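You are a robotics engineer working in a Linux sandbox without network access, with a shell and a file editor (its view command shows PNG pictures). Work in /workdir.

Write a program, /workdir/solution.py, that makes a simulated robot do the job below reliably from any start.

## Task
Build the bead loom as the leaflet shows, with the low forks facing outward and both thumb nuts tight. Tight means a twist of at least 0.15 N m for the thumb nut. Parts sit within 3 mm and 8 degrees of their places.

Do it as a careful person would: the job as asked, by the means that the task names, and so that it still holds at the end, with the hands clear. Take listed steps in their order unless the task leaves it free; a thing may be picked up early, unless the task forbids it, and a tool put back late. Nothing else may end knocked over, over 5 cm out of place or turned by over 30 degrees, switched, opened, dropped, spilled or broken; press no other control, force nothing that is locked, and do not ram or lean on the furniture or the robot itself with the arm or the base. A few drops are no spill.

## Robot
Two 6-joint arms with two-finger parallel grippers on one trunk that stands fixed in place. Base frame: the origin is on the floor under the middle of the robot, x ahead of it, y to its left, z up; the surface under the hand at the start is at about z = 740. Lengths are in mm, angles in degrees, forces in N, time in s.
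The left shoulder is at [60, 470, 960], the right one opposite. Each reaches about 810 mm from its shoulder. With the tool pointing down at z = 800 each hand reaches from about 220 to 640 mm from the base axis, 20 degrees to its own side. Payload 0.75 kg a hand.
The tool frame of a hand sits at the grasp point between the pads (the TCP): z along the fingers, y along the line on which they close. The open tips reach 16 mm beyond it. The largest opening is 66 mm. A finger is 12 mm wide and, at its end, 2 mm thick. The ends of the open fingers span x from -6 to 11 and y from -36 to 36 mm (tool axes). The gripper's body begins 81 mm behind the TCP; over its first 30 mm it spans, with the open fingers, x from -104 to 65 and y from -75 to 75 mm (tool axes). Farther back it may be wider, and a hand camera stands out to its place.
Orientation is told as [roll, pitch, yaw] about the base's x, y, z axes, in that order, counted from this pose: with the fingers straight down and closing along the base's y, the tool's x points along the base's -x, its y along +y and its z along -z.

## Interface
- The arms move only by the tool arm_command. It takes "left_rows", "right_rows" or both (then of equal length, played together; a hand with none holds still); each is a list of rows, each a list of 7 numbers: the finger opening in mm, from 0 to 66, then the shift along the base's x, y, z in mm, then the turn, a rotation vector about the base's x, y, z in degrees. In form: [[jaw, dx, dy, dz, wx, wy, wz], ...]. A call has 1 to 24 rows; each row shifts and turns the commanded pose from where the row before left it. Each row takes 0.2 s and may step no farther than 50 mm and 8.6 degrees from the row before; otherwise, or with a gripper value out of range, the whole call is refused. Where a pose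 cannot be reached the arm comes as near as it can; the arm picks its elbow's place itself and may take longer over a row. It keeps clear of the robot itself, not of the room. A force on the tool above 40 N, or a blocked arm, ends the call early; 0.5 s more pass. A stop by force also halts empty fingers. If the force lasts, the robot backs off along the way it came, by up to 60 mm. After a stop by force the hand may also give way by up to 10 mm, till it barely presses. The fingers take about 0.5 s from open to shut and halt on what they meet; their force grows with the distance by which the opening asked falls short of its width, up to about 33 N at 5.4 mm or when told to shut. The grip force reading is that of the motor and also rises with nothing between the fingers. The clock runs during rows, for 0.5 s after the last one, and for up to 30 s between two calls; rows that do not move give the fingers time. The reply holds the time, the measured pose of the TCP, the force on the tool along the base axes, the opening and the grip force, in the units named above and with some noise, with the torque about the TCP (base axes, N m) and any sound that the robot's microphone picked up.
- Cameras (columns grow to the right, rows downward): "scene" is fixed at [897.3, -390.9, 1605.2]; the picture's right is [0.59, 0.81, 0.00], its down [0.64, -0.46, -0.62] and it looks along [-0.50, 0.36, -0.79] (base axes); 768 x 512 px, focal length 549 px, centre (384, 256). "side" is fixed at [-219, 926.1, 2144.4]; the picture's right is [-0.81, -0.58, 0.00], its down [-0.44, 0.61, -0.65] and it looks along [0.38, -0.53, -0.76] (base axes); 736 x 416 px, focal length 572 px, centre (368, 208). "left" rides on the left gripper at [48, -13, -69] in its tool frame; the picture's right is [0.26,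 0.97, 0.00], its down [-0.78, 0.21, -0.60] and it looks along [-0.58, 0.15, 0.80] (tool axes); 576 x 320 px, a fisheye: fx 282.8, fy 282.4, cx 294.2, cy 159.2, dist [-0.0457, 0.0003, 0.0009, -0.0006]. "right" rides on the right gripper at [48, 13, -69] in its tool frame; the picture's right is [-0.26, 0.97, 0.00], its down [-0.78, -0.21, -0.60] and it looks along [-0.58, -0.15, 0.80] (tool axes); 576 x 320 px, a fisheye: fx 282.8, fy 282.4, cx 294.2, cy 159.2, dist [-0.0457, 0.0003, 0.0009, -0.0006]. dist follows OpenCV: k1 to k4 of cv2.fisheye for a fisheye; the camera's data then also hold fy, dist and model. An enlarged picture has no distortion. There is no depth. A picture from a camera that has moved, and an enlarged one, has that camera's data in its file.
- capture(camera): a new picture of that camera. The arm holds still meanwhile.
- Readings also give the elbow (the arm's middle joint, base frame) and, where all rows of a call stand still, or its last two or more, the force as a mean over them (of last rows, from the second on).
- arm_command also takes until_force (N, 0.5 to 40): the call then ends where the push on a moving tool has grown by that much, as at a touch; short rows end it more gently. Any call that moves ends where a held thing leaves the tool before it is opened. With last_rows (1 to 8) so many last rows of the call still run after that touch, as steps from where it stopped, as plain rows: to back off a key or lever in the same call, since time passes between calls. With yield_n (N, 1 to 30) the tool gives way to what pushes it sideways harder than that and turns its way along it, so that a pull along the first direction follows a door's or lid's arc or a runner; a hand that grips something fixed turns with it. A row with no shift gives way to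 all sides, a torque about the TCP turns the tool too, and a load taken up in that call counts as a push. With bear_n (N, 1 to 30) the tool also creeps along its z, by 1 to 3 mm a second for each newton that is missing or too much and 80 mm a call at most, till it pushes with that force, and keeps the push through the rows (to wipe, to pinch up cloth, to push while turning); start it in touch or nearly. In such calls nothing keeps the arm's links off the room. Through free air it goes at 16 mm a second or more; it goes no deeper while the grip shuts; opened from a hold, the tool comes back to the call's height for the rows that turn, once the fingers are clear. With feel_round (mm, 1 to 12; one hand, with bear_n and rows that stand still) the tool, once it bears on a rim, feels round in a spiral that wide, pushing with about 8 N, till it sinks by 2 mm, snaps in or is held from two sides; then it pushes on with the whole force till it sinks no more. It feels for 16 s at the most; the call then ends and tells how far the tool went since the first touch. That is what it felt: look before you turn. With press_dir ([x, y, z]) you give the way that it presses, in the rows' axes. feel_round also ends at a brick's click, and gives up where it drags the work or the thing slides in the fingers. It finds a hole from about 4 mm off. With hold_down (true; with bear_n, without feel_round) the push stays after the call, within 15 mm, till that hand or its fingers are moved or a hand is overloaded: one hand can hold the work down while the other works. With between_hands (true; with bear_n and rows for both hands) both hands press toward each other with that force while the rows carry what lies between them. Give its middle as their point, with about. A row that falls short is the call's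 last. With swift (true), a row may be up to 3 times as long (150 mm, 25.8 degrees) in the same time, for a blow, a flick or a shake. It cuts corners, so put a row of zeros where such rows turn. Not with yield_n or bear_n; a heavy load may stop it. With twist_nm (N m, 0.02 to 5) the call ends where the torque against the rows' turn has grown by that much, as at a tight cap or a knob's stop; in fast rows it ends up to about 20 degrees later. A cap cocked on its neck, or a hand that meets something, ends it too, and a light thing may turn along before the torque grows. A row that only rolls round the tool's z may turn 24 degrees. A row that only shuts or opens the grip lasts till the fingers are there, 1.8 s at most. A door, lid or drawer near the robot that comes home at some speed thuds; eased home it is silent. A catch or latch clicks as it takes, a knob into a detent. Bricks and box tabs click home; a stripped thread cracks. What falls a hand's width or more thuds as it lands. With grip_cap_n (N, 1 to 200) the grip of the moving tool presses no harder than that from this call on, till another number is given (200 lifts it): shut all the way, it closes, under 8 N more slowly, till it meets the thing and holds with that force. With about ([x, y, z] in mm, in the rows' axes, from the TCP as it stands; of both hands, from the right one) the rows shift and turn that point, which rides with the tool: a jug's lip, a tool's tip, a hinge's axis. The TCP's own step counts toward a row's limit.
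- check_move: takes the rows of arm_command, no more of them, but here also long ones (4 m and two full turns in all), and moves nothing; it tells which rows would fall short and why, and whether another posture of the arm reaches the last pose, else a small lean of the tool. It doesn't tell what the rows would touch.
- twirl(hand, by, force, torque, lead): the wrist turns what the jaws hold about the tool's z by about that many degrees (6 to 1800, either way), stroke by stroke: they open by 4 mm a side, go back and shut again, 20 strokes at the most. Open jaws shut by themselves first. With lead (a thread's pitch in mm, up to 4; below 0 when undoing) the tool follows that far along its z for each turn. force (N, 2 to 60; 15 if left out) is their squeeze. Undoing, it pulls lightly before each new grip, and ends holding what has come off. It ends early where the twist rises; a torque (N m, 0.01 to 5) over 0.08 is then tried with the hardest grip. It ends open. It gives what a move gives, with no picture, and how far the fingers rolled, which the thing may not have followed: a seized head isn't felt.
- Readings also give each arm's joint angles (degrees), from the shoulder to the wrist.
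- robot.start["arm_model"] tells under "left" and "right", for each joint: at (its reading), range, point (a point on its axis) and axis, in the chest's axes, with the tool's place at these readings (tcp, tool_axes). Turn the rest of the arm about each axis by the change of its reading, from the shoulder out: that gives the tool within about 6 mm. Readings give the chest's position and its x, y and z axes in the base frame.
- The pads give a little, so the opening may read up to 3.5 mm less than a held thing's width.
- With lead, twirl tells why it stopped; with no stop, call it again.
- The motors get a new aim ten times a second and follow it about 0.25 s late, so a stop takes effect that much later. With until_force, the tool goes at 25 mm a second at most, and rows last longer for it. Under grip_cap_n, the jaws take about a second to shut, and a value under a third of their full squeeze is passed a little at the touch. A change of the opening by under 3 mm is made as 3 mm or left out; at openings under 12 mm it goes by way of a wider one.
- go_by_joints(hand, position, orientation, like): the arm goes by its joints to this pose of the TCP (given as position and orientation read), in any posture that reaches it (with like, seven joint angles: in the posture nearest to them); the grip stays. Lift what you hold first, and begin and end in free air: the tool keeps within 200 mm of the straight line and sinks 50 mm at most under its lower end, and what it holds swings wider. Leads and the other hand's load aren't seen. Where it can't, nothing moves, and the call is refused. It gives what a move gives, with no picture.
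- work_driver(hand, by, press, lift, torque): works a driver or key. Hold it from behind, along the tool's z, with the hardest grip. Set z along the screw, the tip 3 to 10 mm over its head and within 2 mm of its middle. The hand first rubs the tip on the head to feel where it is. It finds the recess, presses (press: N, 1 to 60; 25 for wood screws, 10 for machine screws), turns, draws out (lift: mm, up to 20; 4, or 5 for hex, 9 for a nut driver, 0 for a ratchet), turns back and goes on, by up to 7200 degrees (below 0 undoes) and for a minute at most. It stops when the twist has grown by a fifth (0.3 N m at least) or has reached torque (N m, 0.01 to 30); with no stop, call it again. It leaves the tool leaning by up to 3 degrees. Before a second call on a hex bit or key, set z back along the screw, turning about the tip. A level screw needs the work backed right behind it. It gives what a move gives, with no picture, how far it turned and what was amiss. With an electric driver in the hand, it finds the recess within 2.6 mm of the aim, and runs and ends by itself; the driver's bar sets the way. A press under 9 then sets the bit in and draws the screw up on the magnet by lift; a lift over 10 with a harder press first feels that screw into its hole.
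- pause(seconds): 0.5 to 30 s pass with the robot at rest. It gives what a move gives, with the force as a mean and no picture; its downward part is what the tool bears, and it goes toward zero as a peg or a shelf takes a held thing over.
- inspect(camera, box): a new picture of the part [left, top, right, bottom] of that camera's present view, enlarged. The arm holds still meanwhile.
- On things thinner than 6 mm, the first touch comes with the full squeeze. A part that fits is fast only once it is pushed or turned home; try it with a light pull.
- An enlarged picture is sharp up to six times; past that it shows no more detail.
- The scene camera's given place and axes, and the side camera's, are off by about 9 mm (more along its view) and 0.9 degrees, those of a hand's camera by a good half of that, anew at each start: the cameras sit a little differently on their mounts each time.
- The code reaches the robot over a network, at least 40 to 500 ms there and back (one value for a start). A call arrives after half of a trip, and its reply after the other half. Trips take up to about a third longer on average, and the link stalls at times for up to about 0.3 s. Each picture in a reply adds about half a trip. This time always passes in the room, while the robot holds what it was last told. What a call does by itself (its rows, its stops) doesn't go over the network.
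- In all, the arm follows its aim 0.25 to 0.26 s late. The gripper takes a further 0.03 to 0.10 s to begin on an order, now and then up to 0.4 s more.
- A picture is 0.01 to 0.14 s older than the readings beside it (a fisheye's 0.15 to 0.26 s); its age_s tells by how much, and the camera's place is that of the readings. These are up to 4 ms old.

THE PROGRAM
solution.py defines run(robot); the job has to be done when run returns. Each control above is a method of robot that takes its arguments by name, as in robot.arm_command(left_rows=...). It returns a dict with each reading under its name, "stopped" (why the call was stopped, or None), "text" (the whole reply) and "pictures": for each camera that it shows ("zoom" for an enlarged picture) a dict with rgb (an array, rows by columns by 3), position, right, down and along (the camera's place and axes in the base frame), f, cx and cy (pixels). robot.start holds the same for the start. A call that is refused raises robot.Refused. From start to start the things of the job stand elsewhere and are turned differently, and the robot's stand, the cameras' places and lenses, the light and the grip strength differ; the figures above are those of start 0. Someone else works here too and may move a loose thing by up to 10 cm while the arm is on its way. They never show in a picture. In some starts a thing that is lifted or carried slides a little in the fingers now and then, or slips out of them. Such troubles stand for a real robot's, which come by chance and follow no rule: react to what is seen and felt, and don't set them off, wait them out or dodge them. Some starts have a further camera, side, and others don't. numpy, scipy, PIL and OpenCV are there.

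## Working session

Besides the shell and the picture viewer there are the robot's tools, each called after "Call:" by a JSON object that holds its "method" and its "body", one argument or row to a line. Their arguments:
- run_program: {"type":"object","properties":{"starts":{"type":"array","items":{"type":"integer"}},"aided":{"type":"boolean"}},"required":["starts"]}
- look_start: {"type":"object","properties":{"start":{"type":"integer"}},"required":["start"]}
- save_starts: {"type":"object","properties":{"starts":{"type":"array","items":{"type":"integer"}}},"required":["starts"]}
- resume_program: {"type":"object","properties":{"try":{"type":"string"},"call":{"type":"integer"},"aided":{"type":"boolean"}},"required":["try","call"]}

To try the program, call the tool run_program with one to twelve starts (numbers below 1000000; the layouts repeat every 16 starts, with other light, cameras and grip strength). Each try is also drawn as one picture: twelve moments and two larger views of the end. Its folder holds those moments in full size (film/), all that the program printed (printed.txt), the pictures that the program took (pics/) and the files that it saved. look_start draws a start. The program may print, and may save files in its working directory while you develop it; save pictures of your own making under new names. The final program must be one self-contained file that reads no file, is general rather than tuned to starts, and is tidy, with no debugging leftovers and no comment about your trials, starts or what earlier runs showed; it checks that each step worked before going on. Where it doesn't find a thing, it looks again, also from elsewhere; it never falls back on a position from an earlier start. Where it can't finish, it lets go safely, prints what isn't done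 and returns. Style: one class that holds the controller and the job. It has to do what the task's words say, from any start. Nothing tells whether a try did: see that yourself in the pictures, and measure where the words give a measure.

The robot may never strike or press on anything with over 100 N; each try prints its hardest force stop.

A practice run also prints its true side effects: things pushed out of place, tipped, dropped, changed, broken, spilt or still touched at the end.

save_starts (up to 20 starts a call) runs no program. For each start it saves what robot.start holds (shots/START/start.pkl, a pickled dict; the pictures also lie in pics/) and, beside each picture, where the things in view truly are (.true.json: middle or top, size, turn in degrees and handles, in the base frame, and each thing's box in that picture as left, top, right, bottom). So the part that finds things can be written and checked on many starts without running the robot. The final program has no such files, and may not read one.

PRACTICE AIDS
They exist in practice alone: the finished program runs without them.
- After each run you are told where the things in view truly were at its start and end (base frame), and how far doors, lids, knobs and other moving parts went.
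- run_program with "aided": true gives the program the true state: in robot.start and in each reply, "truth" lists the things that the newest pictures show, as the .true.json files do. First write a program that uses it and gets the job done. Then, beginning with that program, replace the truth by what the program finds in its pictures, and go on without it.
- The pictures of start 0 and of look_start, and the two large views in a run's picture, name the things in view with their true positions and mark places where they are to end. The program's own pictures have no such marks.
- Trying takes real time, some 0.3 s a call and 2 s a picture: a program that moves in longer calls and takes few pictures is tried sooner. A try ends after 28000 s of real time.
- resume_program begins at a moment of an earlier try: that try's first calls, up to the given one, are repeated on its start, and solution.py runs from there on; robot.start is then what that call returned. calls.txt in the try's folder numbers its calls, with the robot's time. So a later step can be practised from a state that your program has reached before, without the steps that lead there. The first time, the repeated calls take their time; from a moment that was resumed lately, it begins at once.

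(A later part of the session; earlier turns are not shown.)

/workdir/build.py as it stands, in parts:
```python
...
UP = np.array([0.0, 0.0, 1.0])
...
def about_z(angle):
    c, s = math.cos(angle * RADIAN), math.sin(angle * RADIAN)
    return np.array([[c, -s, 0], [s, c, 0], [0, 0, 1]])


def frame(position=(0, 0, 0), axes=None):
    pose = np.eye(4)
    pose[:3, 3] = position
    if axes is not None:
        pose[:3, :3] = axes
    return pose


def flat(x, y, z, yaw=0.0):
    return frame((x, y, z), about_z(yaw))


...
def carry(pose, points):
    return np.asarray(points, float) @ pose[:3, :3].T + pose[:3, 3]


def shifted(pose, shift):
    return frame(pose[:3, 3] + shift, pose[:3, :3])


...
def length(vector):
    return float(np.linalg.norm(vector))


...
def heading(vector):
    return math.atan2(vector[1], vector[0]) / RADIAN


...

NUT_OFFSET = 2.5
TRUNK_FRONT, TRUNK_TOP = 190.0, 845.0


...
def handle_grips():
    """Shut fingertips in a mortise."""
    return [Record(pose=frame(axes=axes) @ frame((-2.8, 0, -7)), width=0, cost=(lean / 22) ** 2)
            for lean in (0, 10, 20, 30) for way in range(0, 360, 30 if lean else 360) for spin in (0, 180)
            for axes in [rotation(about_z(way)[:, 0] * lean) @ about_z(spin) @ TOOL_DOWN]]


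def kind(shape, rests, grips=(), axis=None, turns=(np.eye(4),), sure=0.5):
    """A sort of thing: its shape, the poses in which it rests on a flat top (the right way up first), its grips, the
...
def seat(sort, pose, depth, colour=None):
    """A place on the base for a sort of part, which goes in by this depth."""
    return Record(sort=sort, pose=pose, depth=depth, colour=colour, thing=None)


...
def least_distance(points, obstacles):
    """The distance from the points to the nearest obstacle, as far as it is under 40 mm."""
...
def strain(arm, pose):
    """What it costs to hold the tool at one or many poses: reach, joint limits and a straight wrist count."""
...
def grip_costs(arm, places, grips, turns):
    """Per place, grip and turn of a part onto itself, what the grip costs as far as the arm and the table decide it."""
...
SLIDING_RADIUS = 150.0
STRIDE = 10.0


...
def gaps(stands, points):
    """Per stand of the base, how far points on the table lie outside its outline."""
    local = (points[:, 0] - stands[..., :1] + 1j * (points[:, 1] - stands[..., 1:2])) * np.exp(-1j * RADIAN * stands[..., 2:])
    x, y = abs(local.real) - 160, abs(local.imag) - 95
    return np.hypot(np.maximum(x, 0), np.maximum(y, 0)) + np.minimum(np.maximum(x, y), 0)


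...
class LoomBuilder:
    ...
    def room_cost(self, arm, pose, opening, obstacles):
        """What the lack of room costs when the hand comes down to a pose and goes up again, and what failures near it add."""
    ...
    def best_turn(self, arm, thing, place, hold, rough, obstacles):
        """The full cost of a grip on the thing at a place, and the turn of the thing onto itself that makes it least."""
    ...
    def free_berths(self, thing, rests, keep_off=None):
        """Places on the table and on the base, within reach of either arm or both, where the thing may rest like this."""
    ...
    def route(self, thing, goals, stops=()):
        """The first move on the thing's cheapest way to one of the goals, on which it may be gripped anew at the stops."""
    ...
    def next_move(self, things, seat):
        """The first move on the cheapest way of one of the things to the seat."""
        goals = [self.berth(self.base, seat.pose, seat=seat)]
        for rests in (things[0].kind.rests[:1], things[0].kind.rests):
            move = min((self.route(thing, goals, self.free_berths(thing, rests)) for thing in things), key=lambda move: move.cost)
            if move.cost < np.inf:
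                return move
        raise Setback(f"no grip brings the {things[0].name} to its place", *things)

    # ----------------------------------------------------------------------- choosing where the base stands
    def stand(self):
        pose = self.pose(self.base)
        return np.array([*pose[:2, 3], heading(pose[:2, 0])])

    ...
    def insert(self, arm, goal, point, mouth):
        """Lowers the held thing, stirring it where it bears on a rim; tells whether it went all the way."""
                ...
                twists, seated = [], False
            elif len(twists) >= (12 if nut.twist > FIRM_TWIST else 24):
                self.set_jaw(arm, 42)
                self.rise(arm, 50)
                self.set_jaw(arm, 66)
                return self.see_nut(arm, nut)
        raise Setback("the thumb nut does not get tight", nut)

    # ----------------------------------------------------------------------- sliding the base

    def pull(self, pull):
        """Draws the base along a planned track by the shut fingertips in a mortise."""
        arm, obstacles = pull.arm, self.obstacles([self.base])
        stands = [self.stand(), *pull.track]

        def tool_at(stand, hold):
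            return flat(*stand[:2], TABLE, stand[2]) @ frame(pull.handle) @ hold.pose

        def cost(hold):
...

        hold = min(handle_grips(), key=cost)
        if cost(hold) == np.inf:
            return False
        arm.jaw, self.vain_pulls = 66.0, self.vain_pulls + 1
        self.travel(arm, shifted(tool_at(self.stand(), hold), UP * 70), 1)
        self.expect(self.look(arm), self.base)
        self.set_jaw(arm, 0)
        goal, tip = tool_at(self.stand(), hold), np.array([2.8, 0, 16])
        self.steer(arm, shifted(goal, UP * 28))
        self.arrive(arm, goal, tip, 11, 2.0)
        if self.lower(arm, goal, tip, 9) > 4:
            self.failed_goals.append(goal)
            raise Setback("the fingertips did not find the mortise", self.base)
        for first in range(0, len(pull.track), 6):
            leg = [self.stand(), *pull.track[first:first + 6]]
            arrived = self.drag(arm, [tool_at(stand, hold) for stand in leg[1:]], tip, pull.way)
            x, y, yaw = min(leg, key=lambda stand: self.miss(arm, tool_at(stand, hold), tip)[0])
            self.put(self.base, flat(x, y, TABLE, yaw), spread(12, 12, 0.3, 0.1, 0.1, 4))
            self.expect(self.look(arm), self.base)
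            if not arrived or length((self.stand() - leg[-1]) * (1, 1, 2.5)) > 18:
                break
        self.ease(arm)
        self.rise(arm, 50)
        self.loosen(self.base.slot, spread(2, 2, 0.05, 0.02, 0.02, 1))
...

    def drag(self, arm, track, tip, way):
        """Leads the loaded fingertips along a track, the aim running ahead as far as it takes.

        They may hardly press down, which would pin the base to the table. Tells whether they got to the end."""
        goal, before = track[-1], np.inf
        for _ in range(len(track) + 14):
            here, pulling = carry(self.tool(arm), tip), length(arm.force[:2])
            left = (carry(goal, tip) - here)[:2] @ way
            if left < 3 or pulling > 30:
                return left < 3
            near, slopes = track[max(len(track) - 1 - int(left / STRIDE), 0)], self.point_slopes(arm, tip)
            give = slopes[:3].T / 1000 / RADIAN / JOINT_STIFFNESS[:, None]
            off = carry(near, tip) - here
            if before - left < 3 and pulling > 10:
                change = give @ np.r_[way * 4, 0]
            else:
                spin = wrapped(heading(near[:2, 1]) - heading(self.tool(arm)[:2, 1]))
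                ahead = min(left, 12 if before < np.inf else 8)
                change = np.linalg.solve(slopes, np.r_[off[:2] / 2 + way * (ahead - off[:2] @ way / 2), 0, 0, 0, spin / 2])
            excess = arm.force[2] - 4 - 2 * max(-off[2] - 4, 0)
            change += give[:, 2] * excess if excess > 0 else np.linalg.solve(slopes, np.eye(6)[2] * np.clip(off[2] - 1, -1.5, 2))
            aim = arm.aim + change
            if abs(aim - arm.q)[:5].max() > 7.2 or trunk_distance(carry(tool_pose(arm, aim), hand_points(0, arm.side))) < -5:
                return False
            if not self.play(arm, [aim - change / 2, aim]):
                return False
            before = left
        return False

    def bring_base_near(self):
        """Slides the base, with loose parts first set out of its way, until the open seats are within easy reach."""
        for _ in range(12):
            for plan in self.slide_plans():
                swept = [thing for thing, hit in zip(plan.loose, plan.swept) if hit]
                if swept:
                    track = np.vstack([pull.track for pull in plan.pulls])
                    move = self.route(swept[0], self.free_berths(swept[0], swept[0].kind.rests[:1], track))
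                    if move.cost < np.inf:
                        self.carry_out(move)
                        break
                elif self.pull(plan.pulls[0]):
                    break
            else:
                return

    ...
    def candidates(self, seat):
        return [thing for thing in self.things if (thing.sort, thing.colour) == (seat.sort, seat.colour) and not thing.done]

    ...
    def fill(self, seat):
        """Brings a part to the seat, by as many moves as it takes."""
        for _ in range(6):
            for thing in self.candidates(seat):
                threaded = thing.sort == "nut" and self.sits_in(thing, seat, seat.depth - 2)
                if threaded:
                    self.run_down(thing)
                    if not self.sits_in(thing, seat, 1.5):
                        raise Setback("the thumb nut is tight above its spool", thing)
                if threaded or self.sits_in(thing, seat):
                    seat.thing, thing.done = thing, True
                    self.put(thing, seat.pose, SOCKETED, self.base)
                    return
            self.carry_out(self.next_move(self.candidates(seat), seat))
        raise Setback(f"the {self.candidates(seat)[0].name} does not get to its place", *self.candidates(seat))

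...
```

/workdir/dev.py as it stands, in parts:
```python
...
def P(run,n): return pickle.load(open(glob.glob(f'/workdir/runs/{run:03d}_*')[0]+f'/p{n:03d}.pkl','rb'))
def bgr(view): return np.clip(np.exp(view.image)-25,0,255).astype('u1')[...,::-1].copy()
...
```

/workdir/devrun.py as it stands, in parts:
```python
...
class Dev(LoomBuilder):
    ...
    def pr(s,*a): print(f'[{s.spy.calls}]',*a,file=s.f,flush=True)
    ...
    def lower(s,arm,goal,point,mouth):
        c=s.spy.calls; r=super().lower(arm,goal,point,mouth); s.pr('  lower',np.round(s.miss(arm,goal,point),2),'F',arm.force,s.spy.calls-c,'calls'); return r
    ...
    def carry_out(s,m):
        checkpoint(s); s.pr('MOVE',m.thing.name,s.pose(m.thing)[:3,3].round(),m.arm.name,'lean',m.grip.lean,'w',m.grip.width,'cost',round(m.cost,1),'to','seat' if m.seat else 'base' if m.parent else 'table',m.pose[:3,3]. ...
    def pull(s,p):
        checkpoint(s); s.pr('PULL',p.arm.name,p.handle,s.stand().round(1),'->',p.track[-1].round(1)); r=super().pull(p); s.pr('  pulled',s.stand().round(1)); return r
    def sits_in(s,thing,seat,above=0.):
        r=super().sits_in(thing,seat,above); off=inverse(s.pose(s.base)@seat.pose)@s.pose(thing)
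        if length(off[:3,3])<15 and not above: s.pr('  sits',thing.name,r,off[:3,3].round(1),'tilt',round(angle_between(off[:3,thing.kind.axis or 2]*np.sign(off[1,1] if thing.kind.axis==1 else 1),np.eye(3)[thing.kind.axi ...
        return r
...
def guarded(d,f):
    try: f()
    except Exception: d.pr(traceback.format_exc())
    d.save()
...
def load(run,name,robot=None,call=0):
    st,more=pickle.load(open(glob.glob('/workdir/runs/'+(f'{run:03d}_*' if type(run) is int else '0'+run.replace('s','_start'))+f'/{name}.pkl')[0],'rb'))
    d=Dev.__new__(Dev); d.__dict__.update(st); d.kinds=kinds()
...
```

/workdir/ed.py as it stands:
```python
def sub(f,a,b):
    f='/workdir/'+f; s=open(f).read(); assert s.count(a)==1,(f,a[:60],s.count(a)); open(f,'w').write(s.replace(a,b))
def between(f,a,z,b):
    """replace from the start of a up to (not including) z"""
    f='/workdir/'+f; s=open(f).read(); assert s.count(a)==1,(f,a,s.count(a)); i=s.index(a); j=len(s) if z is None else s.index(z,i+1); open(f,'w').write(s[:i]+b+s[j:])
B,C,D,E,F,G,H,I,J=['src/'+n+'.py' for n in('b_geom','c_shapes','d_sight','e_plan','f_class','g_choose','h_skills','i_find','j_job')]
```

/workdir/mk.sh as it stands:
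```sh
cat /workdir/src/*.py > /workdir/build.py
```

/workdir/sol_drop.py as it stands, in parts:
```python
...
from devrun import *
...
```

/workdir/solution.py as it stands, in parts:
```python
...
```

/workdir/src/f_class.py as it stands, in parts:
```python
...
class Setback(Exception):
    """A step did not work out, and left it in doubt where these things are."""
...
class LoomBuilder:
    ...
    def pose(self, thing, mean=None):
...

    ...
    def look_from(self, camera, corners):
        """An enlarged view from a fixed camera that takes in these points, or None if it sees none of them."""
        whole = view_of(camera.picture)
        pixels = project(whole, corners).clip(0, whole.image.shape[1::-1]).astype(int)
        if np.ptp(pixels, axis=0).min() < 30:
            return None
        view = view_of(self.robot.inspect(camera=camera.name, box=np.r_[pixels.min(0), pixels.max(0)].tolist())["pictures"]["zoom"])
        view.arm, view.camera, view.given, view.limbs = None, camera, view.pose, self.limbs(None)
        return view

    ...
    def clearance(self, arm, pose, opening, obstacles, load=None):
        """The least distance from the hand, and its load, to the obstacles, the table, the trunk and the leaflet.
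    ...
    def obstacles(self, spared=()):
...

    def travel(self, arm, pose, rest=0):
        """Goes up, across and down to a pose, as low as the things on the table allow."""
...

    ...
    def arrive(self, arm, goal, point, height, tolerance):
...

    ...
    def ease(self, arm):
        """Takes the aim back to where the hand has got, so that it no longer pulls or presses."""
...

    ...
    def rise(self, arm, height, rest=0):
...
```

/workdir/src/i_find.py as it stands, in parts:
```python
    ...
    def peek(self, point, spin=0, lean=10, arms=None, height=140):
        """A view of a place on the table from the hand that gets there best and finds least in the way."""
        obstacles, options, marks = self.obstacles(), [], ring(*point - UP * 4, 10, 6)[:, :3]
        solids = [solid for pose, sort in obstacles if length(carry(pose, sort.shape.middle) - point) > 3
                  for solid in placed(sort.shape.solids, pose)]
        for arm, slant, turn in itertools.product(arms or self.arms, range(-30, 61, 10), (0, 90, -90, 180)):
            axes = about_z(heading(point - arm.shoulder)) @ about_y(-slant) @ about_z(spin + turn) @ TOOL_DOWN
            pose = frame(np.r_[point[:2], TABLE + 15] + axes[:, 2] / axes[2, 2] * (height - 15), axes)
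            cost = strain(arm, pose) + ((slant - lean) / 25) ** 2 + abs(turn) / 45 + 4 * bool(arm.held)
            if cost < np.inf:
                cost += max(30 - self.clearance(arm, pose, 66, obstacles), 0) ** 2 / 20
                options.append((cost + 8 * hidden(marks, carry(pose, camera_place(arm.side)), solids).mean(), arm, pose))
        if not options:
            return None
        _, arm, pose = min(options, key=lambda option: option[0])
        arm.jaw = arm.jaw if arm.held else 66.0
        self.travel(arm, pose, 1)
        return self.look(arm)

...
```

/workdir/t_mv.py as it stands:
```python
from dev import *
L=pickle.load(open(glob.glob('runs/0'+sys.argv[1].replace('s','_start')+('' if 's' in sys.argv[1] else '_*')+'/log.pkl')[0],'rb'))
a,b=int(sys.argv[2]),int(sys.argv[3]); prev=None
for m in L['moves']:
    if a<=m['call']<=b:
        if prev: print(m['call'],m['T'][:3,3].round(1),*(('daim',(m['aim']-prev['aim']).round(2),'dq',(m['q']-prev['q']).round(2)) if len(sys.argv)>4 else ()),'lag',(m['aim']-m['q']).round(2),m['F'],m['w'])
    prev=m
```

View /workdir/v/a.png

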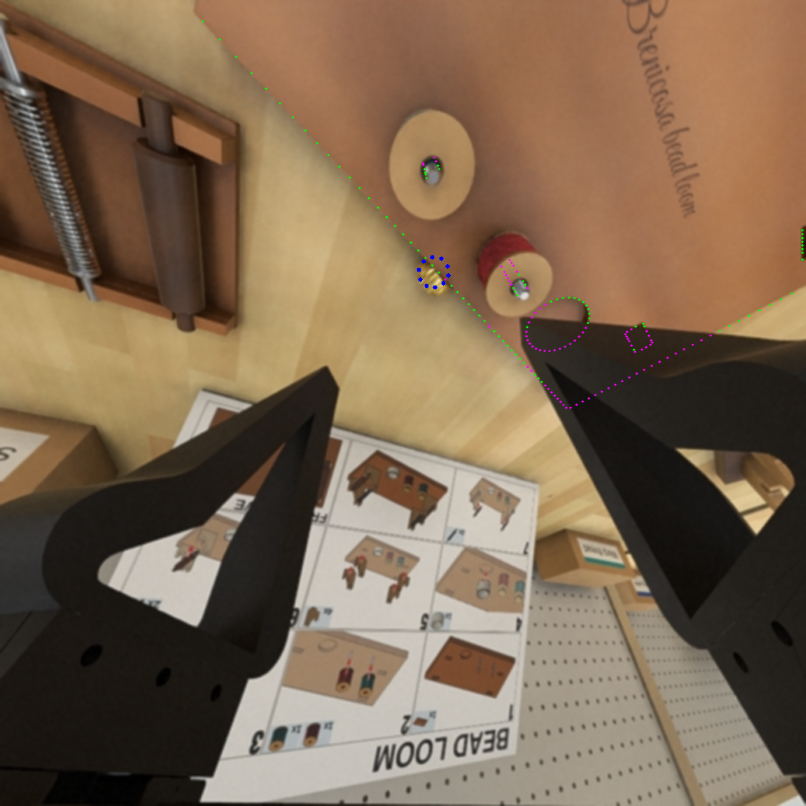

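```bash
cd /workdir; sed -i 's/cost + 8 \* hidden(marks/cost + 16 * hidden(marks/' src/i_find.py; sh mk.sh; cat res.sh; ls runs/045_start33/sb_* runs/045_start37/sb_* | tr '\n' ' '; grep -n "DROP\|REPORT" runs/045_start37/log.txt | head -8; sed -n 224,229p runs/045_start33/calls.txt | cut -c1-100
```

```text
#!/bin/bash
# res.sh run call 'job code'
cat > /workdir/solution.py <<F
import sys; sys.path.insert(0,'/workdir')
from devrun import *
def run(robot):
    d=restore(robot,$1,$2)
    def job():
        ${3:-d.bring_base_near(); d.assemble()}
        for a in d.arms: d.park(a)
    guarded(d,job)
F
cd /workdir; sh mk.sh; python3 -c "import solution" && echo ok
runs/045_start33/sb_0.pkl runs/045_start33/sb_226.pkl runs/045_start33/sb_277.pkl runs/045_start33/sb_305.pkl runs/045_start33/sb_311.pkl runs/045_start33/sb_344.pkl runs/045_start33/sb_350.pkl runs/045_start33/sb_356.pkl runs/045_start33/sb_362.pkl runs/045_start33/sb_368.pkl runs/045_start33/sb_374.pkl runs/045_start33/sb_380.pkl runs/045_start33/sb_386.pkl runs/045_start33/sb_392.pkl runs/045_start33/sb_398.pkl runs/045_start37/sb_0.pkl runs/045_start37/sb_208.pkl runs/045_start37/sb_306.pkl runs/045_start37/sb_582.pkl runs/045_start37/sb_674.pkl runs/045_start37/sb_68.pkl runs/045_start37/sb_695.pkl runs/045_start37/sb_710.pkl runs/045_start37/sb_714.pkl runs/045_start37/sb_720.pkl runs/045_start37/sb_738.pkl runs/045_start37/sb_748.pkl runs/045_start37/sb_758.pkl runs/045_start37/sb_768.pkl runs/045_start37/sb_778.pkl 104:[68] REPORT Setback: the teal spool is not seen where it should be.
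143:[205] DROP red spool [350. -76. 833.] u 0.7
144:[208] REPORT Setback: the red spool has left the fingers.
174:[303] DROP thumb nut [ 351. -241.  815.] u 0.45
175:[306] REPORT Setback: the thumb nut has left the fingers.
332:[582] REPORT Setback: no grip brings the thumb nut to its place.
417:[674] REPORT Setback: the thumb nut is not seen where it should be.
426:[695] REPORT Setback: the grip on the thumb nut missed.
224 387.8 s arm_command
225 389.1 s arm_command
226 389.9 s arm_command
227 390.8 s arm_command
228 391.9 s arm_command
229 392.8 s arm_command
```

```bash
cd /workdir; cat > solution.py <<'E'
import sys; sys.path.insert(0,'/workdir')
from devrun import *
def run(robot):
    n=int(os.getcwd().split('start')[-1]); call={33:226,37:306}[n]
    d=load(f'45s{n}',f'sb_{call}',robot,call)[0]
    fill=d.fill
    def stop(seat):
        if seat.sort=='cup': raise KeyError('nuts done')
        Dev.fill(d,seat)
    Dev.assemble=lambda s:[stop(max((q for q in step if not q.thing),key=s.difficulty)) for step in s.steps for _ in step if any(not q.thing for q in step)]
    guarded(d,d.build)
E
python3 -c "import solution"
```

```text
(no output)
```

Call:
{"method": "resume_program", "body": {
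  "try": "045_start33",
  "call": 226
}}

```text
start 33: the program ran to its end; ended at 1131 s after 452 calls; force stops 0; side effects: none; picture: runs/046_start33/film.png
truly, at the start (base frame, mm): loom base middle [465.0, 56.0, 773.0], turned 71.0 degrees; loom upright middle [485.0, 403.0, 790.0], turned -113.0 degrees; loom upright middle [419.0, 431.0, 790.0], turned -113.0 degrees; loom upright middle [448.0, 315.0, 790.0], turned -113.0 degrees; loom upright middle [381.0, 342.0, 790.0], turned -113.0 degrees; warp roller middle [511.0, -214.0, 761.0], turned -86.0 degrees; spring bar middle [514.0, -264.0, 759.0], turned -86.0 degrees; warp roller middle [517.0, -314.0, 761.0], turned -86.0 degrees; spring bar middle [521.0, -364.0, 759.0], turned -86.0 degrees; teal thread spool middle [276.0, 166.0, 758.0], turned -124.0 degrees; red thread spool middle [307.0, -426.0, 758.0], turned -23.0 degrees; bead cup middle [366.0, -365.0, 754.0], turned 90.0 degrees; thumb nut middle [300.0, 396.0, 746.0], turned -93.0 degrees; thumb nut middle [303.0, -209.0, 746.0], turned 19.0 degrees; parts block middle [435.0, 376.0, 749.0], turned -113.0 degrees; bar cradle middle [516.0, -290.0, 751.0], turned -86.0 degrees
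truly, at the end (base frame, mm): loom base middle [374.0, -24.0, 773.0], turned 71.0 degrees; loom upright middle [485.0, 403.0, 790.0], turned -113.0 degrees; loom upright middle [419.0, 431.0, 790.0], turned -113.0 degrees; loom upright middle [448.0, 315.0, 790.0], turned -113.0 degrees; loom upright middle [381.0, 342.0, 790.0], turned -113.0 degrees; warp roller middle [511.0, -214.0, 761.0], turned -86.0 degrees; spring bar middle [514.0, -264.0, 759.0], turned -86.0 degrees; warp roller middle [517.0, -314.0, 761.0], turned -86.0 degrees; spring bar middle [521.0, -364.0, 759.0], turned -86.0 degrees; teal thread spool middle [411.0, -108.0, 778.0], turned -143.0 degrees; red thread spool middle [432.0, -46.0, 778.0], turned 129.0 degrees; bead cup middle [366.0, -365.0, 754.0], turned 90.0 degrees; thumb nut middle [432.0, -46.0, 802.0], turned -85.0 degrees; thumb nut middle [410.0, -109.0, 802.0], turned -165.0 degrees; bar cradle middle [516.0, -290.0, 751.0], turned -86.0 degrees; leaflet middle [751.0, 0.0, 873.0], turned -90.0 degrees
Setback: the hand did not come to rest at its goal.
```

Call:
{"method": "resume_program", "body": {
  "try": "045_start37",
  "call": 306
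}}

```text
start 37: the program ran to its end; ended at 1117 s after 334 calls; force stops 0; side effects: none; picture: runs/047_start37/film.png
truly, at the start (base frame, mm): loom base middle [514.0, -53.0, 773.0], turned -104.0 degrees; loom upright middle [647.0, 315.0, 790.0], turned -92.0 degrees; loom upright middle [576.0, 318.0, 790.0], turned -92.0 degrees; loom upright middle [643.0, 219.0, 790.0], turned -92.0 degrees; loom upright middle [571.0, 223.0, 790.0], turned -92.0 degrees; warp roller middle [564.0, -296.0, 761.0], turned -96.0 degrees; spring bar middle [558.0, -346.0, 759.0], turned -96.0 degrees; warp roller middle [553.0, -396.0, 761.0], turned -96.0 degrees; spring bar middle [547.0, -446.0, 759.0], turned -96.0 degrees; teal thread spool middle [307.0, 24.0, 758.0], turned 90.0 degrees; red thread spool middle [305.0, -122.0, 758.0], turned -143.0 degrees; bead cup middle [373.0, -320.0, 754.0], turned -97.0 degrees; thumb nut middle [295.0, 299.0, 746.0], turned -31.0 degrees; thumb nut middle [303.0, -343.0, 746.0], turned 24.0 degrees
truly, at the end (base frame, mm): loom base middle [400.0, -87.0, 773.0], turned -73.0 degrees; loom upright middle [647.0, 315.0, 790.0], turned -92.0 degrees; loom upright middle [576.0, 318.0, 790.0], turned -92.0 degrees; loom upright middle [643.0, 219.0, 790.0], turned -92.0 degrees; loom upright middle [571.0, 223.0, 790.0], turned -92.0 degrees; warp roller middle [564.0, -296.0, 761.0], turned -96.0 degrees; spring bar middle [558.0, -346.0, 759.0], turned -96.0 degrees; warp roller middle [553.0, -396.0, 761.0], turned -96.0 degrees; spring bar middle [547.0, -446.0, 759.0], turned -96.0 degrees; teal thread spool middle [322.0, -40.0, 778.0], turned 94.0 degrees; red thread spool middle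 [340.0, -103.0, 778.0], turned -151.0 degrees; bead cup middle [373.0, -320.0, 754.0], turned -97.0 degrees; thumb nut middle [340.0, -103.0, 802.0], turned -58.0 degrees; thumb nut middle [341.0, -245.0, 752.0], turned 105.0 degrees; white earring box middle [422.0, -868.0, 753.0], turned -94.0 degrees; teal bracelet box middle [335.0, -980.0, 753.0], turned -88.0 degrees
Setback: no grip brings the thumb nut to its place.
Setback: no grip brings the thumb nut to its place.
Setback: no grip brings the thumb nut to its place.
Setback: no grip brings the thumb nut to its place.
Setback: no grip brings the thumb nut to its place.
Setback: no grip brings the thumb nut to its place.
Setback: no grip brings the thumb nut to its place.
Setback: no grip brings the thumb nut to its place.
Setback: no grip brings the thumb nut to its place.
Setback: no grip brings the thumb nut to its place.
Setback: no grip brings the thumb nut to its place.
Setback: no grip brings the thumb nut to its place.
Setback: no grip brings the thumb nut to its place.
Setback: no grip brings the thumb nut to its place.
Not done: one thumb nut is not in its place; one bead cup is not in its place; one upright is not in its place; one upright is not in its place; one upright is not in its place; one upright is not in its place; one warp roller is not in its place; one warp roller is not in its place; one spring bar is not in its place; one spring bar is not in its place
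```

```bash
cd /workdir; grep "MOVE\|REPORT\|RECOG\|STIR\|tighten" runs/046_start33/log.txt | cut -c1-140; grep -B4 REPORT runs/046_start33/log.txt | cut -c1-140;  grep "MOVE\|REPORT\|RECOG\|STIR\|match" runs/047_start37/log.txt | cut -c1-140 | head -12; ls runs/047_start37 | grep sb_ | head -4
```

```text
[236] RECOG thumb nut True [ 398. -101.  841.] 130
[236] MOVE thumb nut [302. 397. 740.] left lean 0 w 24 cost 4.5 to base [-10.  75.  20.]
[268] MOVE thumb nut [303. -14. 760.] right lean 0 w 24 cost 0.8 to seat [ -2. -62.  56.]
[375]   tighten [[0.26, 0.18], [0.11, 0.11]]
[404]   tighten [[0.37, 0.37, 0.37, 0.37, 0.27, 0.27], [0.08, 0.11, 0.1, 0.08, 0.07, 0.09]]
[432]   tighten [[0.38, 0.28, 0.29, 0.26, 0.27, 0.32], [0.09, 0.07, 0.1, 0.08, 0.1, 0.08]]
[437] MOVE thumb nut [365. -97. 773.] left lean -135 w 24 cost 21.5 to base [64. 38. 32.]
[455] REPORT Setback: the hand did not come to rest at its goal.
[459] MOVE thumb nut [366. -96. 773.] left lean -144 w 24 cost 22.7 to base [64. 38. 32.]
[497] MOVE thumb nut [364.  46. 772.] left lean 36 w 24 cost 9.3 to base [-10.  75.  20.]
[528] MOVE thumb nut [302. -14. 760.] right lean 0 w 24 cost 0.0 to seat [-68. -62.  56.]
[641]   tighten [[0.33, 0.37, 0.33, 0.38, 0.35, 0.33], [0.05, 0.07, 0.09, 0.1, 0.08, 0.08]]
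[673]   tighten [[0.41, 0.41, 0.39, 0.34, 0.31, 0.31], [0.09, 0.11, 0.06, 0.06, 0.09, 0.1]]
[437] MOVE thumb nut [365. -97. 773.] left lean -135 w 24 cost 21.5 to base [64. 38. 32.]
[444]   fit113 pic22 base score 0.89 proof 0.89 n 158 sur 1.1 [-1.1 -0.4 -0.1 -0.2  0.1 -0.2]
[444]   fit114 pic22 thumb nut score 0.86 proof 0.86 n 70 sur 2.2 [ 0.6  0.7 -0.1 -0.1  0.   0. ]
[455]   settle 0 [3.71 2.65] rot [-0.2  0.  -0.3] 10 calls
[455] REPORT Setback: the hand did not come to rest at its goal.
[313]   match thumb nut pic1 close 1s 0.68@343,-244,12/-168/t90 0.49@339,-245,12/15/t90 0.47@344,-244,7/-180/t180 0.43@342,-245,7/0/t0
[316] RECOG thumb nut True [ 351. -242.  821.] 130
[316] MOVE thumb nut [296. 299. 740.] left lean -9 w 24 cost 4.5 to base [-70.  -5.  20.]
[347] MOVE thumb nut [384. -24. 760.] right lean 0 w 24 cost 0.2 to seat [ -2. -62.  56.]
[500] REPORT Setback: no grip brings the thumb nut to its place.
[508]   match thumb nut pic21 close 1s 0.67@342,-244,12/-166/t90 0.48@343,-247,6/-0/t0 0.43@344,-244,7/-180/t180 0.41@342,-245,11/-6/t90
[511] RECOG thumb nut True [ 342. -244.  752.] 130
[511] REPORT Setback: no grip brings the thumb nut to its place.
[518]   match thumb nut pic23 close 1s 0.69@343,-244,12/-163/t90 0.45@344,-244,7/180/t180 0.44@342,-245,7/-0/t0
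[521] RECOG thumb nut True [ 342. -244.  752.] 130
[521] REPORT Setback: no grip brings the thumb nut to its place.
[528]   match thumb nut pic25 close 1s 0.65@342,-244,12/-163/t90 0.44@344,-244,7/180/t180 0.44@341,-245,7/-0/t0 0.38@341,-247,12/-8/t90
sb_306.pkl
sb_500.pkl
sb_511.pkl
sb_521.pkl
```

```bash
cd /workdir; python3 - <<'E' 2>&1 | cut -c1-200
from devrun import *
d,m=load('47s37','sb_511'); n=[t for t in d.nuts if not t.done][0]; P=d.pose(n); print(P.round(2), d.stand(), gaps(d.stand(),carry(P,n.kind.shape.middle)[None]))
ob=d.obstacles([n])
for arm in d.arms:
    r=grip_costs(arm,[P],n.kind.grips,n.kind.turns)[0]
    for i,g in enumerate(n.kind.grips):
        if np.isfinite(r[i].min()):
            c=d.best_turn(arm,n,P,g,r[i],ob)[0]; k=np.argsort(r[i])[:3]
            print(arm.name,g.lean,round(r[i].min(),1),round(c,1),[round(d.clearance(arm,P@n.kind.turns[j]@g.pose,40,ob),1) for j in k])
d,m=load('47s37','rec_21'); cv2.imwrite('v/a.png',bgr(m.view))
E
```

```text
[[   0.      0.27   -0.96  348.53]
 [   0.     -0.96   -0.27 -242.45]
 [  -1.     -0.     -0.    751.71]
 [   0.      0.      0.      1.  ]] [401.25 -86.62 -72.82] [7.9]
right -54 3.4 inf [np.float64(-23.2), np.float64(-19.7), np.float64(-26.0)]
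right 54 3.6 inf [np.float64(1.0), np.float64(-177.5), np.float64(-168.2)]
right -144 4.5 inf [np.float64(-9.1), np.float64(-7.7), np.float64(-9.5)]
right -135 3.5 inf [np.float64(-9.7), np.float64(-7.4), np.float64(-9.2)]
right -126 3.1 inf [np.float64(-9.5), np.float64(-5.9), np.float64(-8.9)]
right -117 2.8 inf [np.float64(-8.1), np.float64(-4.9), np.float64(-9.7)]
right -108 2.5 inf [np.float64(-3.2), np.float64(-5.9), np.float64(-9.1)]
right -99 2.3 inf [np.float64(-2.0), np.float64(-4.5), np.float64(-8.6)]
right -90 2.3 inf [np.float64(0.2), np.float64(-1.2), np.float64(-3.0)]
right -81 2.4 inf [np.float64(1.2), np.float64(1.9), np.float64(-2.3)]
right -72 2.7 inf [np.float64(0.4), np.float64(-8.9), np.float64(1.8)]
right -63 3.2 inf [np.float64(-15.0), np.float64(-9.7), np.float64(-19.5)]
right 63 3.2 inf [np.float64(1.4), np.float64(1.6), np.float64(-189.9)]
right 72 2.6 inf [np.float64(1.1), np.float64(-2.9), np.float64(1.6)]
right 81 2.3 inf [np.float64(-0.6), np.float64(1.0), np.float64(-3.4)]
right 90 2.0 inf [np.float64(-0.2), np.float64(-2.4), np.float64(-0.4)]
right 99 2.0 inf [np.float64(-2.6), np.float64(-5.9), np.float64(-4.0)]
right 108 2.2 inf [np.float64(-3.8), np.float64(-6.8), np.float64(-4.5)]
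right 117 2.4 inf [np.float64(-5.8), np.float64(-9.4), np.float64(-5.0)]
right 126 2.7 inf [np.float64(-7.5), np.float64(-10.0), np.float64(-5.5)]
right 135 3.2 inf [np.float64(-7.4), np.float64(-154.9), np.float64(-148.5)]
```

View /workdir/v/a.png

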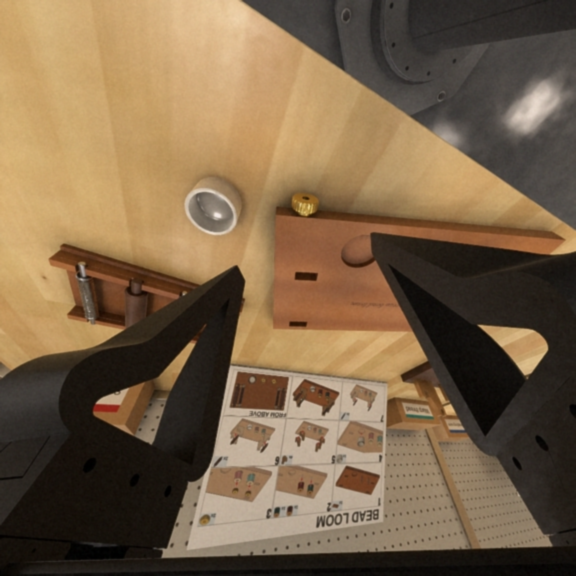

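```bash
cd /workdir; python3 - <<'E'
from ed import *
sub(G,'''        """The first move on the cheapest way of one of the things to the seat."""''','''        """The first move on the cheapest way of one of the things to the seat, or None if there is no way."""''')
sub(G,'''        raise Setback(f"no grip brings the {things[0].name} to its place", *things)
''','''        return None
''')
sub(J,'''            self.carry_out(self.next_move(self.candidates(seat), seat))
''','''            move = self.next_move(self.candidates(seat), seat)
            if not move:
                self.free_up(self.candidates(seat))
                break
            self.carry_out(move)
''')
sub(H,"# ----------------------------------------------------------------------- sliding the base","# ----------------------------------------------------------------------- sliding things")
sub(H,"    def bring_base_near(self):",'''    def rake(self, thing):
        """Draws a part into the open by the shut fingertips, which press lightly on its top."""
        obstacles, points = self.obstacles([thing]), carry(self.pose(thing), thing.kind.shape.edges[:, :3])
        middle = carry(self.pose(thing), thing.kind.shape.middle)
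        top, upper = np.r_[middle[:2], points[:, 2].max()], points[points[:, 2] > middle[2] - 2]

        def promise(way):
            end = top + way * RAKE
            beyond = max(min(length((end - arm.shoulder)[:2]) for arm in self.arms) - 560, self.front + 20 - end[0], 0)
            return sum(least_distance(upper + way * RAKE * share, obstacles) for share in (0.2, 0.5, 1)) - beyond

        def cost(option):
            arm, pose = option
            return sum(strain(arm, end) + self.room_cost(arm, end, 0, obstacles) for end in (pose, shifted(pose, way * RAKE)))

        way = max((about_z(angle)[:, 0] for angle in range(0, 360, 15)), key=promise)
        poses = [flat(0, 0, 0, heading(way)) @ hold.pose for hold in handle_grips()]
        arm, goal = min(itertools.product(self.arms, [shifted(pose, top - carry(pose, TIP)) for pose in poses]), key=cost)
        if cost((arm, goal)) < np.inf:
            arm.jaw = 0.0
            self.travel(arm, shifted(goal, UP * 30))
            self.arrive(arm, goal, TIP, 4, 2.0)
            self.lower(arm, shifted(goal, -UP * 4), TIP, 0)
            self.drag(arm, [shifted(goal, way * step - UP * 5) for step in np.arange(STRIDE, RAKE + 1, STRIDE)], way[:2])
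            self.ease(arm)
            self.rise(arm, 50)

    def free_up(self, things):
        """Rakes out one of the things that lies loose where no grip can get at it."""
        for thing in things:
            loose = thing.parent is None or thing.parent is self.base
            if loose and self.route(thing, self.free_berths(thing, thing.kind.rests)).cost == np.inf:
                return self.rake(thing)

    def bring_base_near(self):''')
s=open(H).read()
a=s.index("    def pull(self"); b=s.index("    def rake(self")
t=s[a:b].replace("goal, tip = tool_at(self.stand(), hold), np.array([2.8, 0, 16])","goal = tool_at(self.stand(), hold)").replace("leg[1:]], tip, pull.way)","leg[1:]], pull.way)").replace("def drag(self, arm, track, tip, way)","def drag(self, arm, track, way)")
import re; t=re.sub(r"\btip\b","TIP",t)
open(H,'w').write(s[:a]+t+s[b:])
sub(E,"NUT_OFFSET = 2.5\n","NUT_OFFSET = 2.5\nTIP = np.array([2.8, 0, 16])\n")
sub(E,"frame((-2.8, 0, -7))","frame(UP * 9 - TIP)")
sub(E,"STRIDE = 10.0\n","STRIDE, RAKE = 10.0, 40.0\n")
s=open('devrun.py').read()
s=s.replace("    def sits_in(s,","    def rake(s,t):\n        s.pr('RAKE',t.name,s.pose(t)[:3,3].round()); return super().rake(t)\n    def sits_in(s,")
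open('devrun.py','w').write(s)
E
sh mk.sh; head -3 runs/047_start37/calls.txt; tail -2 runs/047_start37/calls.txt; sed -i "s/call={33:226,37:306}\[n\]/call=511/; s/f'45s{n}'/'47s37'/; s/guarded(d,d.build)/d.doubted=(); guarded(d,d.build)/" solution.py; cat solution.py | head -5
```

```text
1 2.2 s arm_command
2 7.1 s arm_command
3 7.3 s inspect
639 1115.1 s arm_command
640 1117.2 s arm_command
import sys; sys.path.insert(0,'/workdir')
from devrun import *
def run(robot):
    n=int(os.getcwd().split('start')[-1]); call=511
    d=load('47s37',f'sb_{call}',robot,call)[0]
```

Call:
{"method": "resume_program", "body": {
  "try": "047_start37",
  "call": 511
}}

```text
start 37: the program ran to its end; ended at 1322 s after 293 calls; force stops 0; side effects: none; picture: runs/048_start37/film.png
truly, at the start (base frame, mm): loom base middle [514.0, -53.0, 773.0], turned -104.0 degrees; loom upright middle [647.0, 315.0, 790.0], turned -92.0 degrees; loom upright middle [576.0, 318.0, 790.0], turned -92.0 degrees; loom upright middle [643.0, 219.0, 790.0], turned -92.0 degrees; loom upright middle [571.0, 223.0, 790.0], turned -92.0 degrees; warp roller middle [564.0, -296.0, 761.0], turned -96.0 degrees; spring bar middle [558.0, -346.0, 759.0], turned -96.0 degrees; warp roller middle [553.0, -396.0, 761.0], turned -96.0 degrees; spring bar middle [547.0, -446.0, 759.0], turned -96.0 degrees; teal thread spool middle [307.0, 24.0, 758.0], turned 90.0 degrees; red thread spool middle [305.0, -122.0, 758.0], turned -143.0 degrees; bead cup middle [373.0, -320.0, 754.0], turned -97.0 degrees; thumb nut middle [295.0, 299.0, 746.0], turned -31.0 degrees; thumb nut middle [303.0, -343.0, 746.0], turned 24.0 degrees
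truly, at the end (base frame, mm): loom base middle [393.0, -88.0, 773.0], turned -71.0 degrees; loom upright middle [647.0, 315.0, 790.0], turned -92.0 degrees; loom upright middle [576.0, 318.0, 790.0], turned -92.0 degrees; loom upright middle [643.0, 219.0, 790.0], turned -92.0 degrees; loom upright middle [571.0, 223.0, 790.0], turned -92.0 degrees; warp roller middle [564.0, -296.0, 761.0], turned -96.0 degrees; spring bar middle [558.0, -346.0, 759.0], turned -96.0 degrees; warp roller middle [553.0, -396.0, 761.0], turned -96.0 degrees; spring bar middle [547.0, -446.0, 759.0], turned -96.0 degrees; teal thread spool middle [313.0, -44.0, 778.0], turned 96.0 degrees; red thread spool middle [333.0, -106.0, 778.0], turned -149.0 degrees; bead cup middle [373.0, -320.0, 754.0], turned -97.0 degrees; thumb nut middle [334.0, -106.0, 802.0], turned -56.0 degrees; thumb nut middle [312.0, -44.0, 802.0], turned 136.0 degrees; bar cradle middle [556.0, -372.0, 751.0], turned -96.0 degrees; parts block middle [610.0, 273.0, 749.0], turned -92.0 degrees
Setback: the thumb nut does not get to its place.
```

```bash
cd /workdir; grep "MOVE\|REPORT\|RECOG\|STIR\|match\|RAKE\|lower\|tighten" runs/048_start37/log.txt | cut -c1-150; python3 t_mv.py 48s37 516 535 | cut -c1-120
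```

```text
[515] RAKE thumb nut [ 349. -242.  752.]
[526]   lower [1.04 4.34] F [-2.1 -1.1 12.9] 3 calls
[533] REPORT Setback: the thumb nut does not get to its place.
[540]   match thumb nut pic1 close 1s 0.81@326,-249,7/-1/t0 0.76@327,-248,7/-180/t180 0.45@328,-247,11/33/t90
[543] RECOG thumb nut True [ 342. -244.  752.] 130
[543] MOVE thumb nut [ 327. -248.  753.] right lean 180 w 24 cost 29.0 to base [-30.  -5.  33.]
[569]   lower [0.85 1.31] F [-5.1 -7.1 10.6] 3 calls
[575] MOVE thumb nut [388. -59. 773.] left lean -144 w 24 cost 21.4 to table [385. 153. 752.]
[610]   lower [0.93 0.8 ] F [-6.5  4.3  4.7] 2 calls
[616] MOVE thumb nut [385. 153. 752.] left lean 36 w 24 cost 9.6 to base [-30.  -5.  20.]
[640]   lower [2.23 0.94] F [-6.3  6.6  5. ] 2 calls
[646] MOVE thumb nut [390. -60. 760.] right lean 0 w 24 cost 0.0 to seat [-68. -62.  56.]
[674]   lower [0.37 0.23] F [0.8 0.6 9.9] 4 calls
[768]   tighten [[0.35, 0.34, 0.38, 0.32, 0.33, 0.27], [0.07, 0.11, 0.1, 0.1, 0.08, 0.16]]
[799]   tighten [[0.3, 0.37, 0.31, 0.38, 0.4, 0.31], [0.07, 0.08, 0.09, 0.06, 0.08, 0.09]]
516 [ 344.2 -245.3  804.4] lag [-0.17 -0.34 -1.05  0.06  0.17  0.26] [-5.9, -4.8, 1.2] 0.0
517 [ 346.6 -242.8  811.7] lag [-0.22 -1.53 -0.76  0.47 -0.09 -0.55] [-1.3, -1.2, -4.9] 0.0
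518 [ 344.7 -243.1  795. ] lag [-0.19 -0.13  0.16  0.2  -0.44 -0.48] [0.9, 1.5, 3.1] 0.0
519 [ 344.9 -242.8  788.3] lag [-0.18 -0.44  0.31 -0.   -0.38 -0.2 ] [0.2, 1.6, 3.0] 0.0
520 [ 344.7 -243.   786.4] lag [-0.2  -0.31  0.18 -0.09 -0.23 -0.12] [1.0, 2.2, 3.1] 0.0
521 [ 344.8 -243.3  784.4] lag [-0.13 -0.34  0.23 -0.31 -0.33  0.15] [0.7, 2.5, 2.8] 0.0
522 [ 344.6 -245.5  782.6] lag [-0.08 -0.39 -0.02  0.19 -0.2  -0.57] [-0.2, -0.9, 2.7] 0.0
523 [ 344.8 -244.7  782.1] lag [-0.08 -0.48 -0.    0.31 -0.22 -0.76] [-1.6, -0.4, 2.6] 0.0
524 [ 345.5 -242.8  780.3] lag [-0.12 -0.34 -0.04  0.17  0.09 -0.42] [1.0, 0.5, 2.8] 0.0
525 [ 345.4 -242.7  779.6] lag [-0.09 -0.05 -0.05 -0.03 -0.03 -0.07] [-1.1, -1.6, 8.3] 0.0
526 [ 345.5 -242.7  779.6] lag [-0.08  0.32 -0.   -0.11 -0.33  0.13] [-2.1, -1.1, 12.9] 0.0
527 [ 345.  -243.2  779.6] lag [ 0.23 -0.92  0.85  0.32 -0.33  0.04] [6.3, 4.2, 3.4] 0.0
528 [ 333.3 -246.1  780.7] lag [ 0.2  -0.43  0.71  0.15 -0.41  0.27] [3.4, 2.6, 9.5] 0.0
529 [ 317.8 -253.3  773.9] lag [ 0.28 -1.52  0.4  -0.01 -0.42  0.46] [6.1, 4.1, -4.5] 0.0
530 [ 306.8 -255.2  772.7] lag [ 0.28 -1.54  0.23  0.   -0.    0.37] [5.9, 2.4, -4.8] 0.0
531 [ 307.2 -254.9  772.8] lag [ 0.09 -0.98 -0.39  0.2   0.06 -0.52] [-0.4, -1.1, 0.4] 0.0
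532 [ 307.2 -254.5  778.4] lag [ 0.12 -1.67 -0.43 -0.06 -0.33 -0.07] [-1.1, -1.1, -4.7] 0.0
533 [ 308.2 -253.9  823.7] lag [ 0.13 -1.4  -0.89 -0.06  0.24  0.03] [-1.9, -2.1, -4.0] 0.0
534 [ 308.4 -254.2  824.1] lag [ 0.09 -0.65 -0.45  0.12  0.06 -0.21] [0.5, -1.1, 0.0] 0.0
535 [ 308.4 -254.2  824.2] lag [ 0.04 -0.66 -0.41  0.26 -0.02 -0.36] [0.2, -0.3, 0.6] 0.0
```

```bash
cd /workdir; sed -i 's/d.plan=\[.*/d.plan=[dict(nut=1,upright=1,bar=1,cup=1),dict(spool=1,nut=1,roller=1,upright=1),dict(cup=1,upright=1,roller=1,bar=1)][n%3]/' sol_drop.py; cp sol_drop.py solution.py; python3 -c "import solution"; cp -r src src_v2
```

```text
(no output)
```

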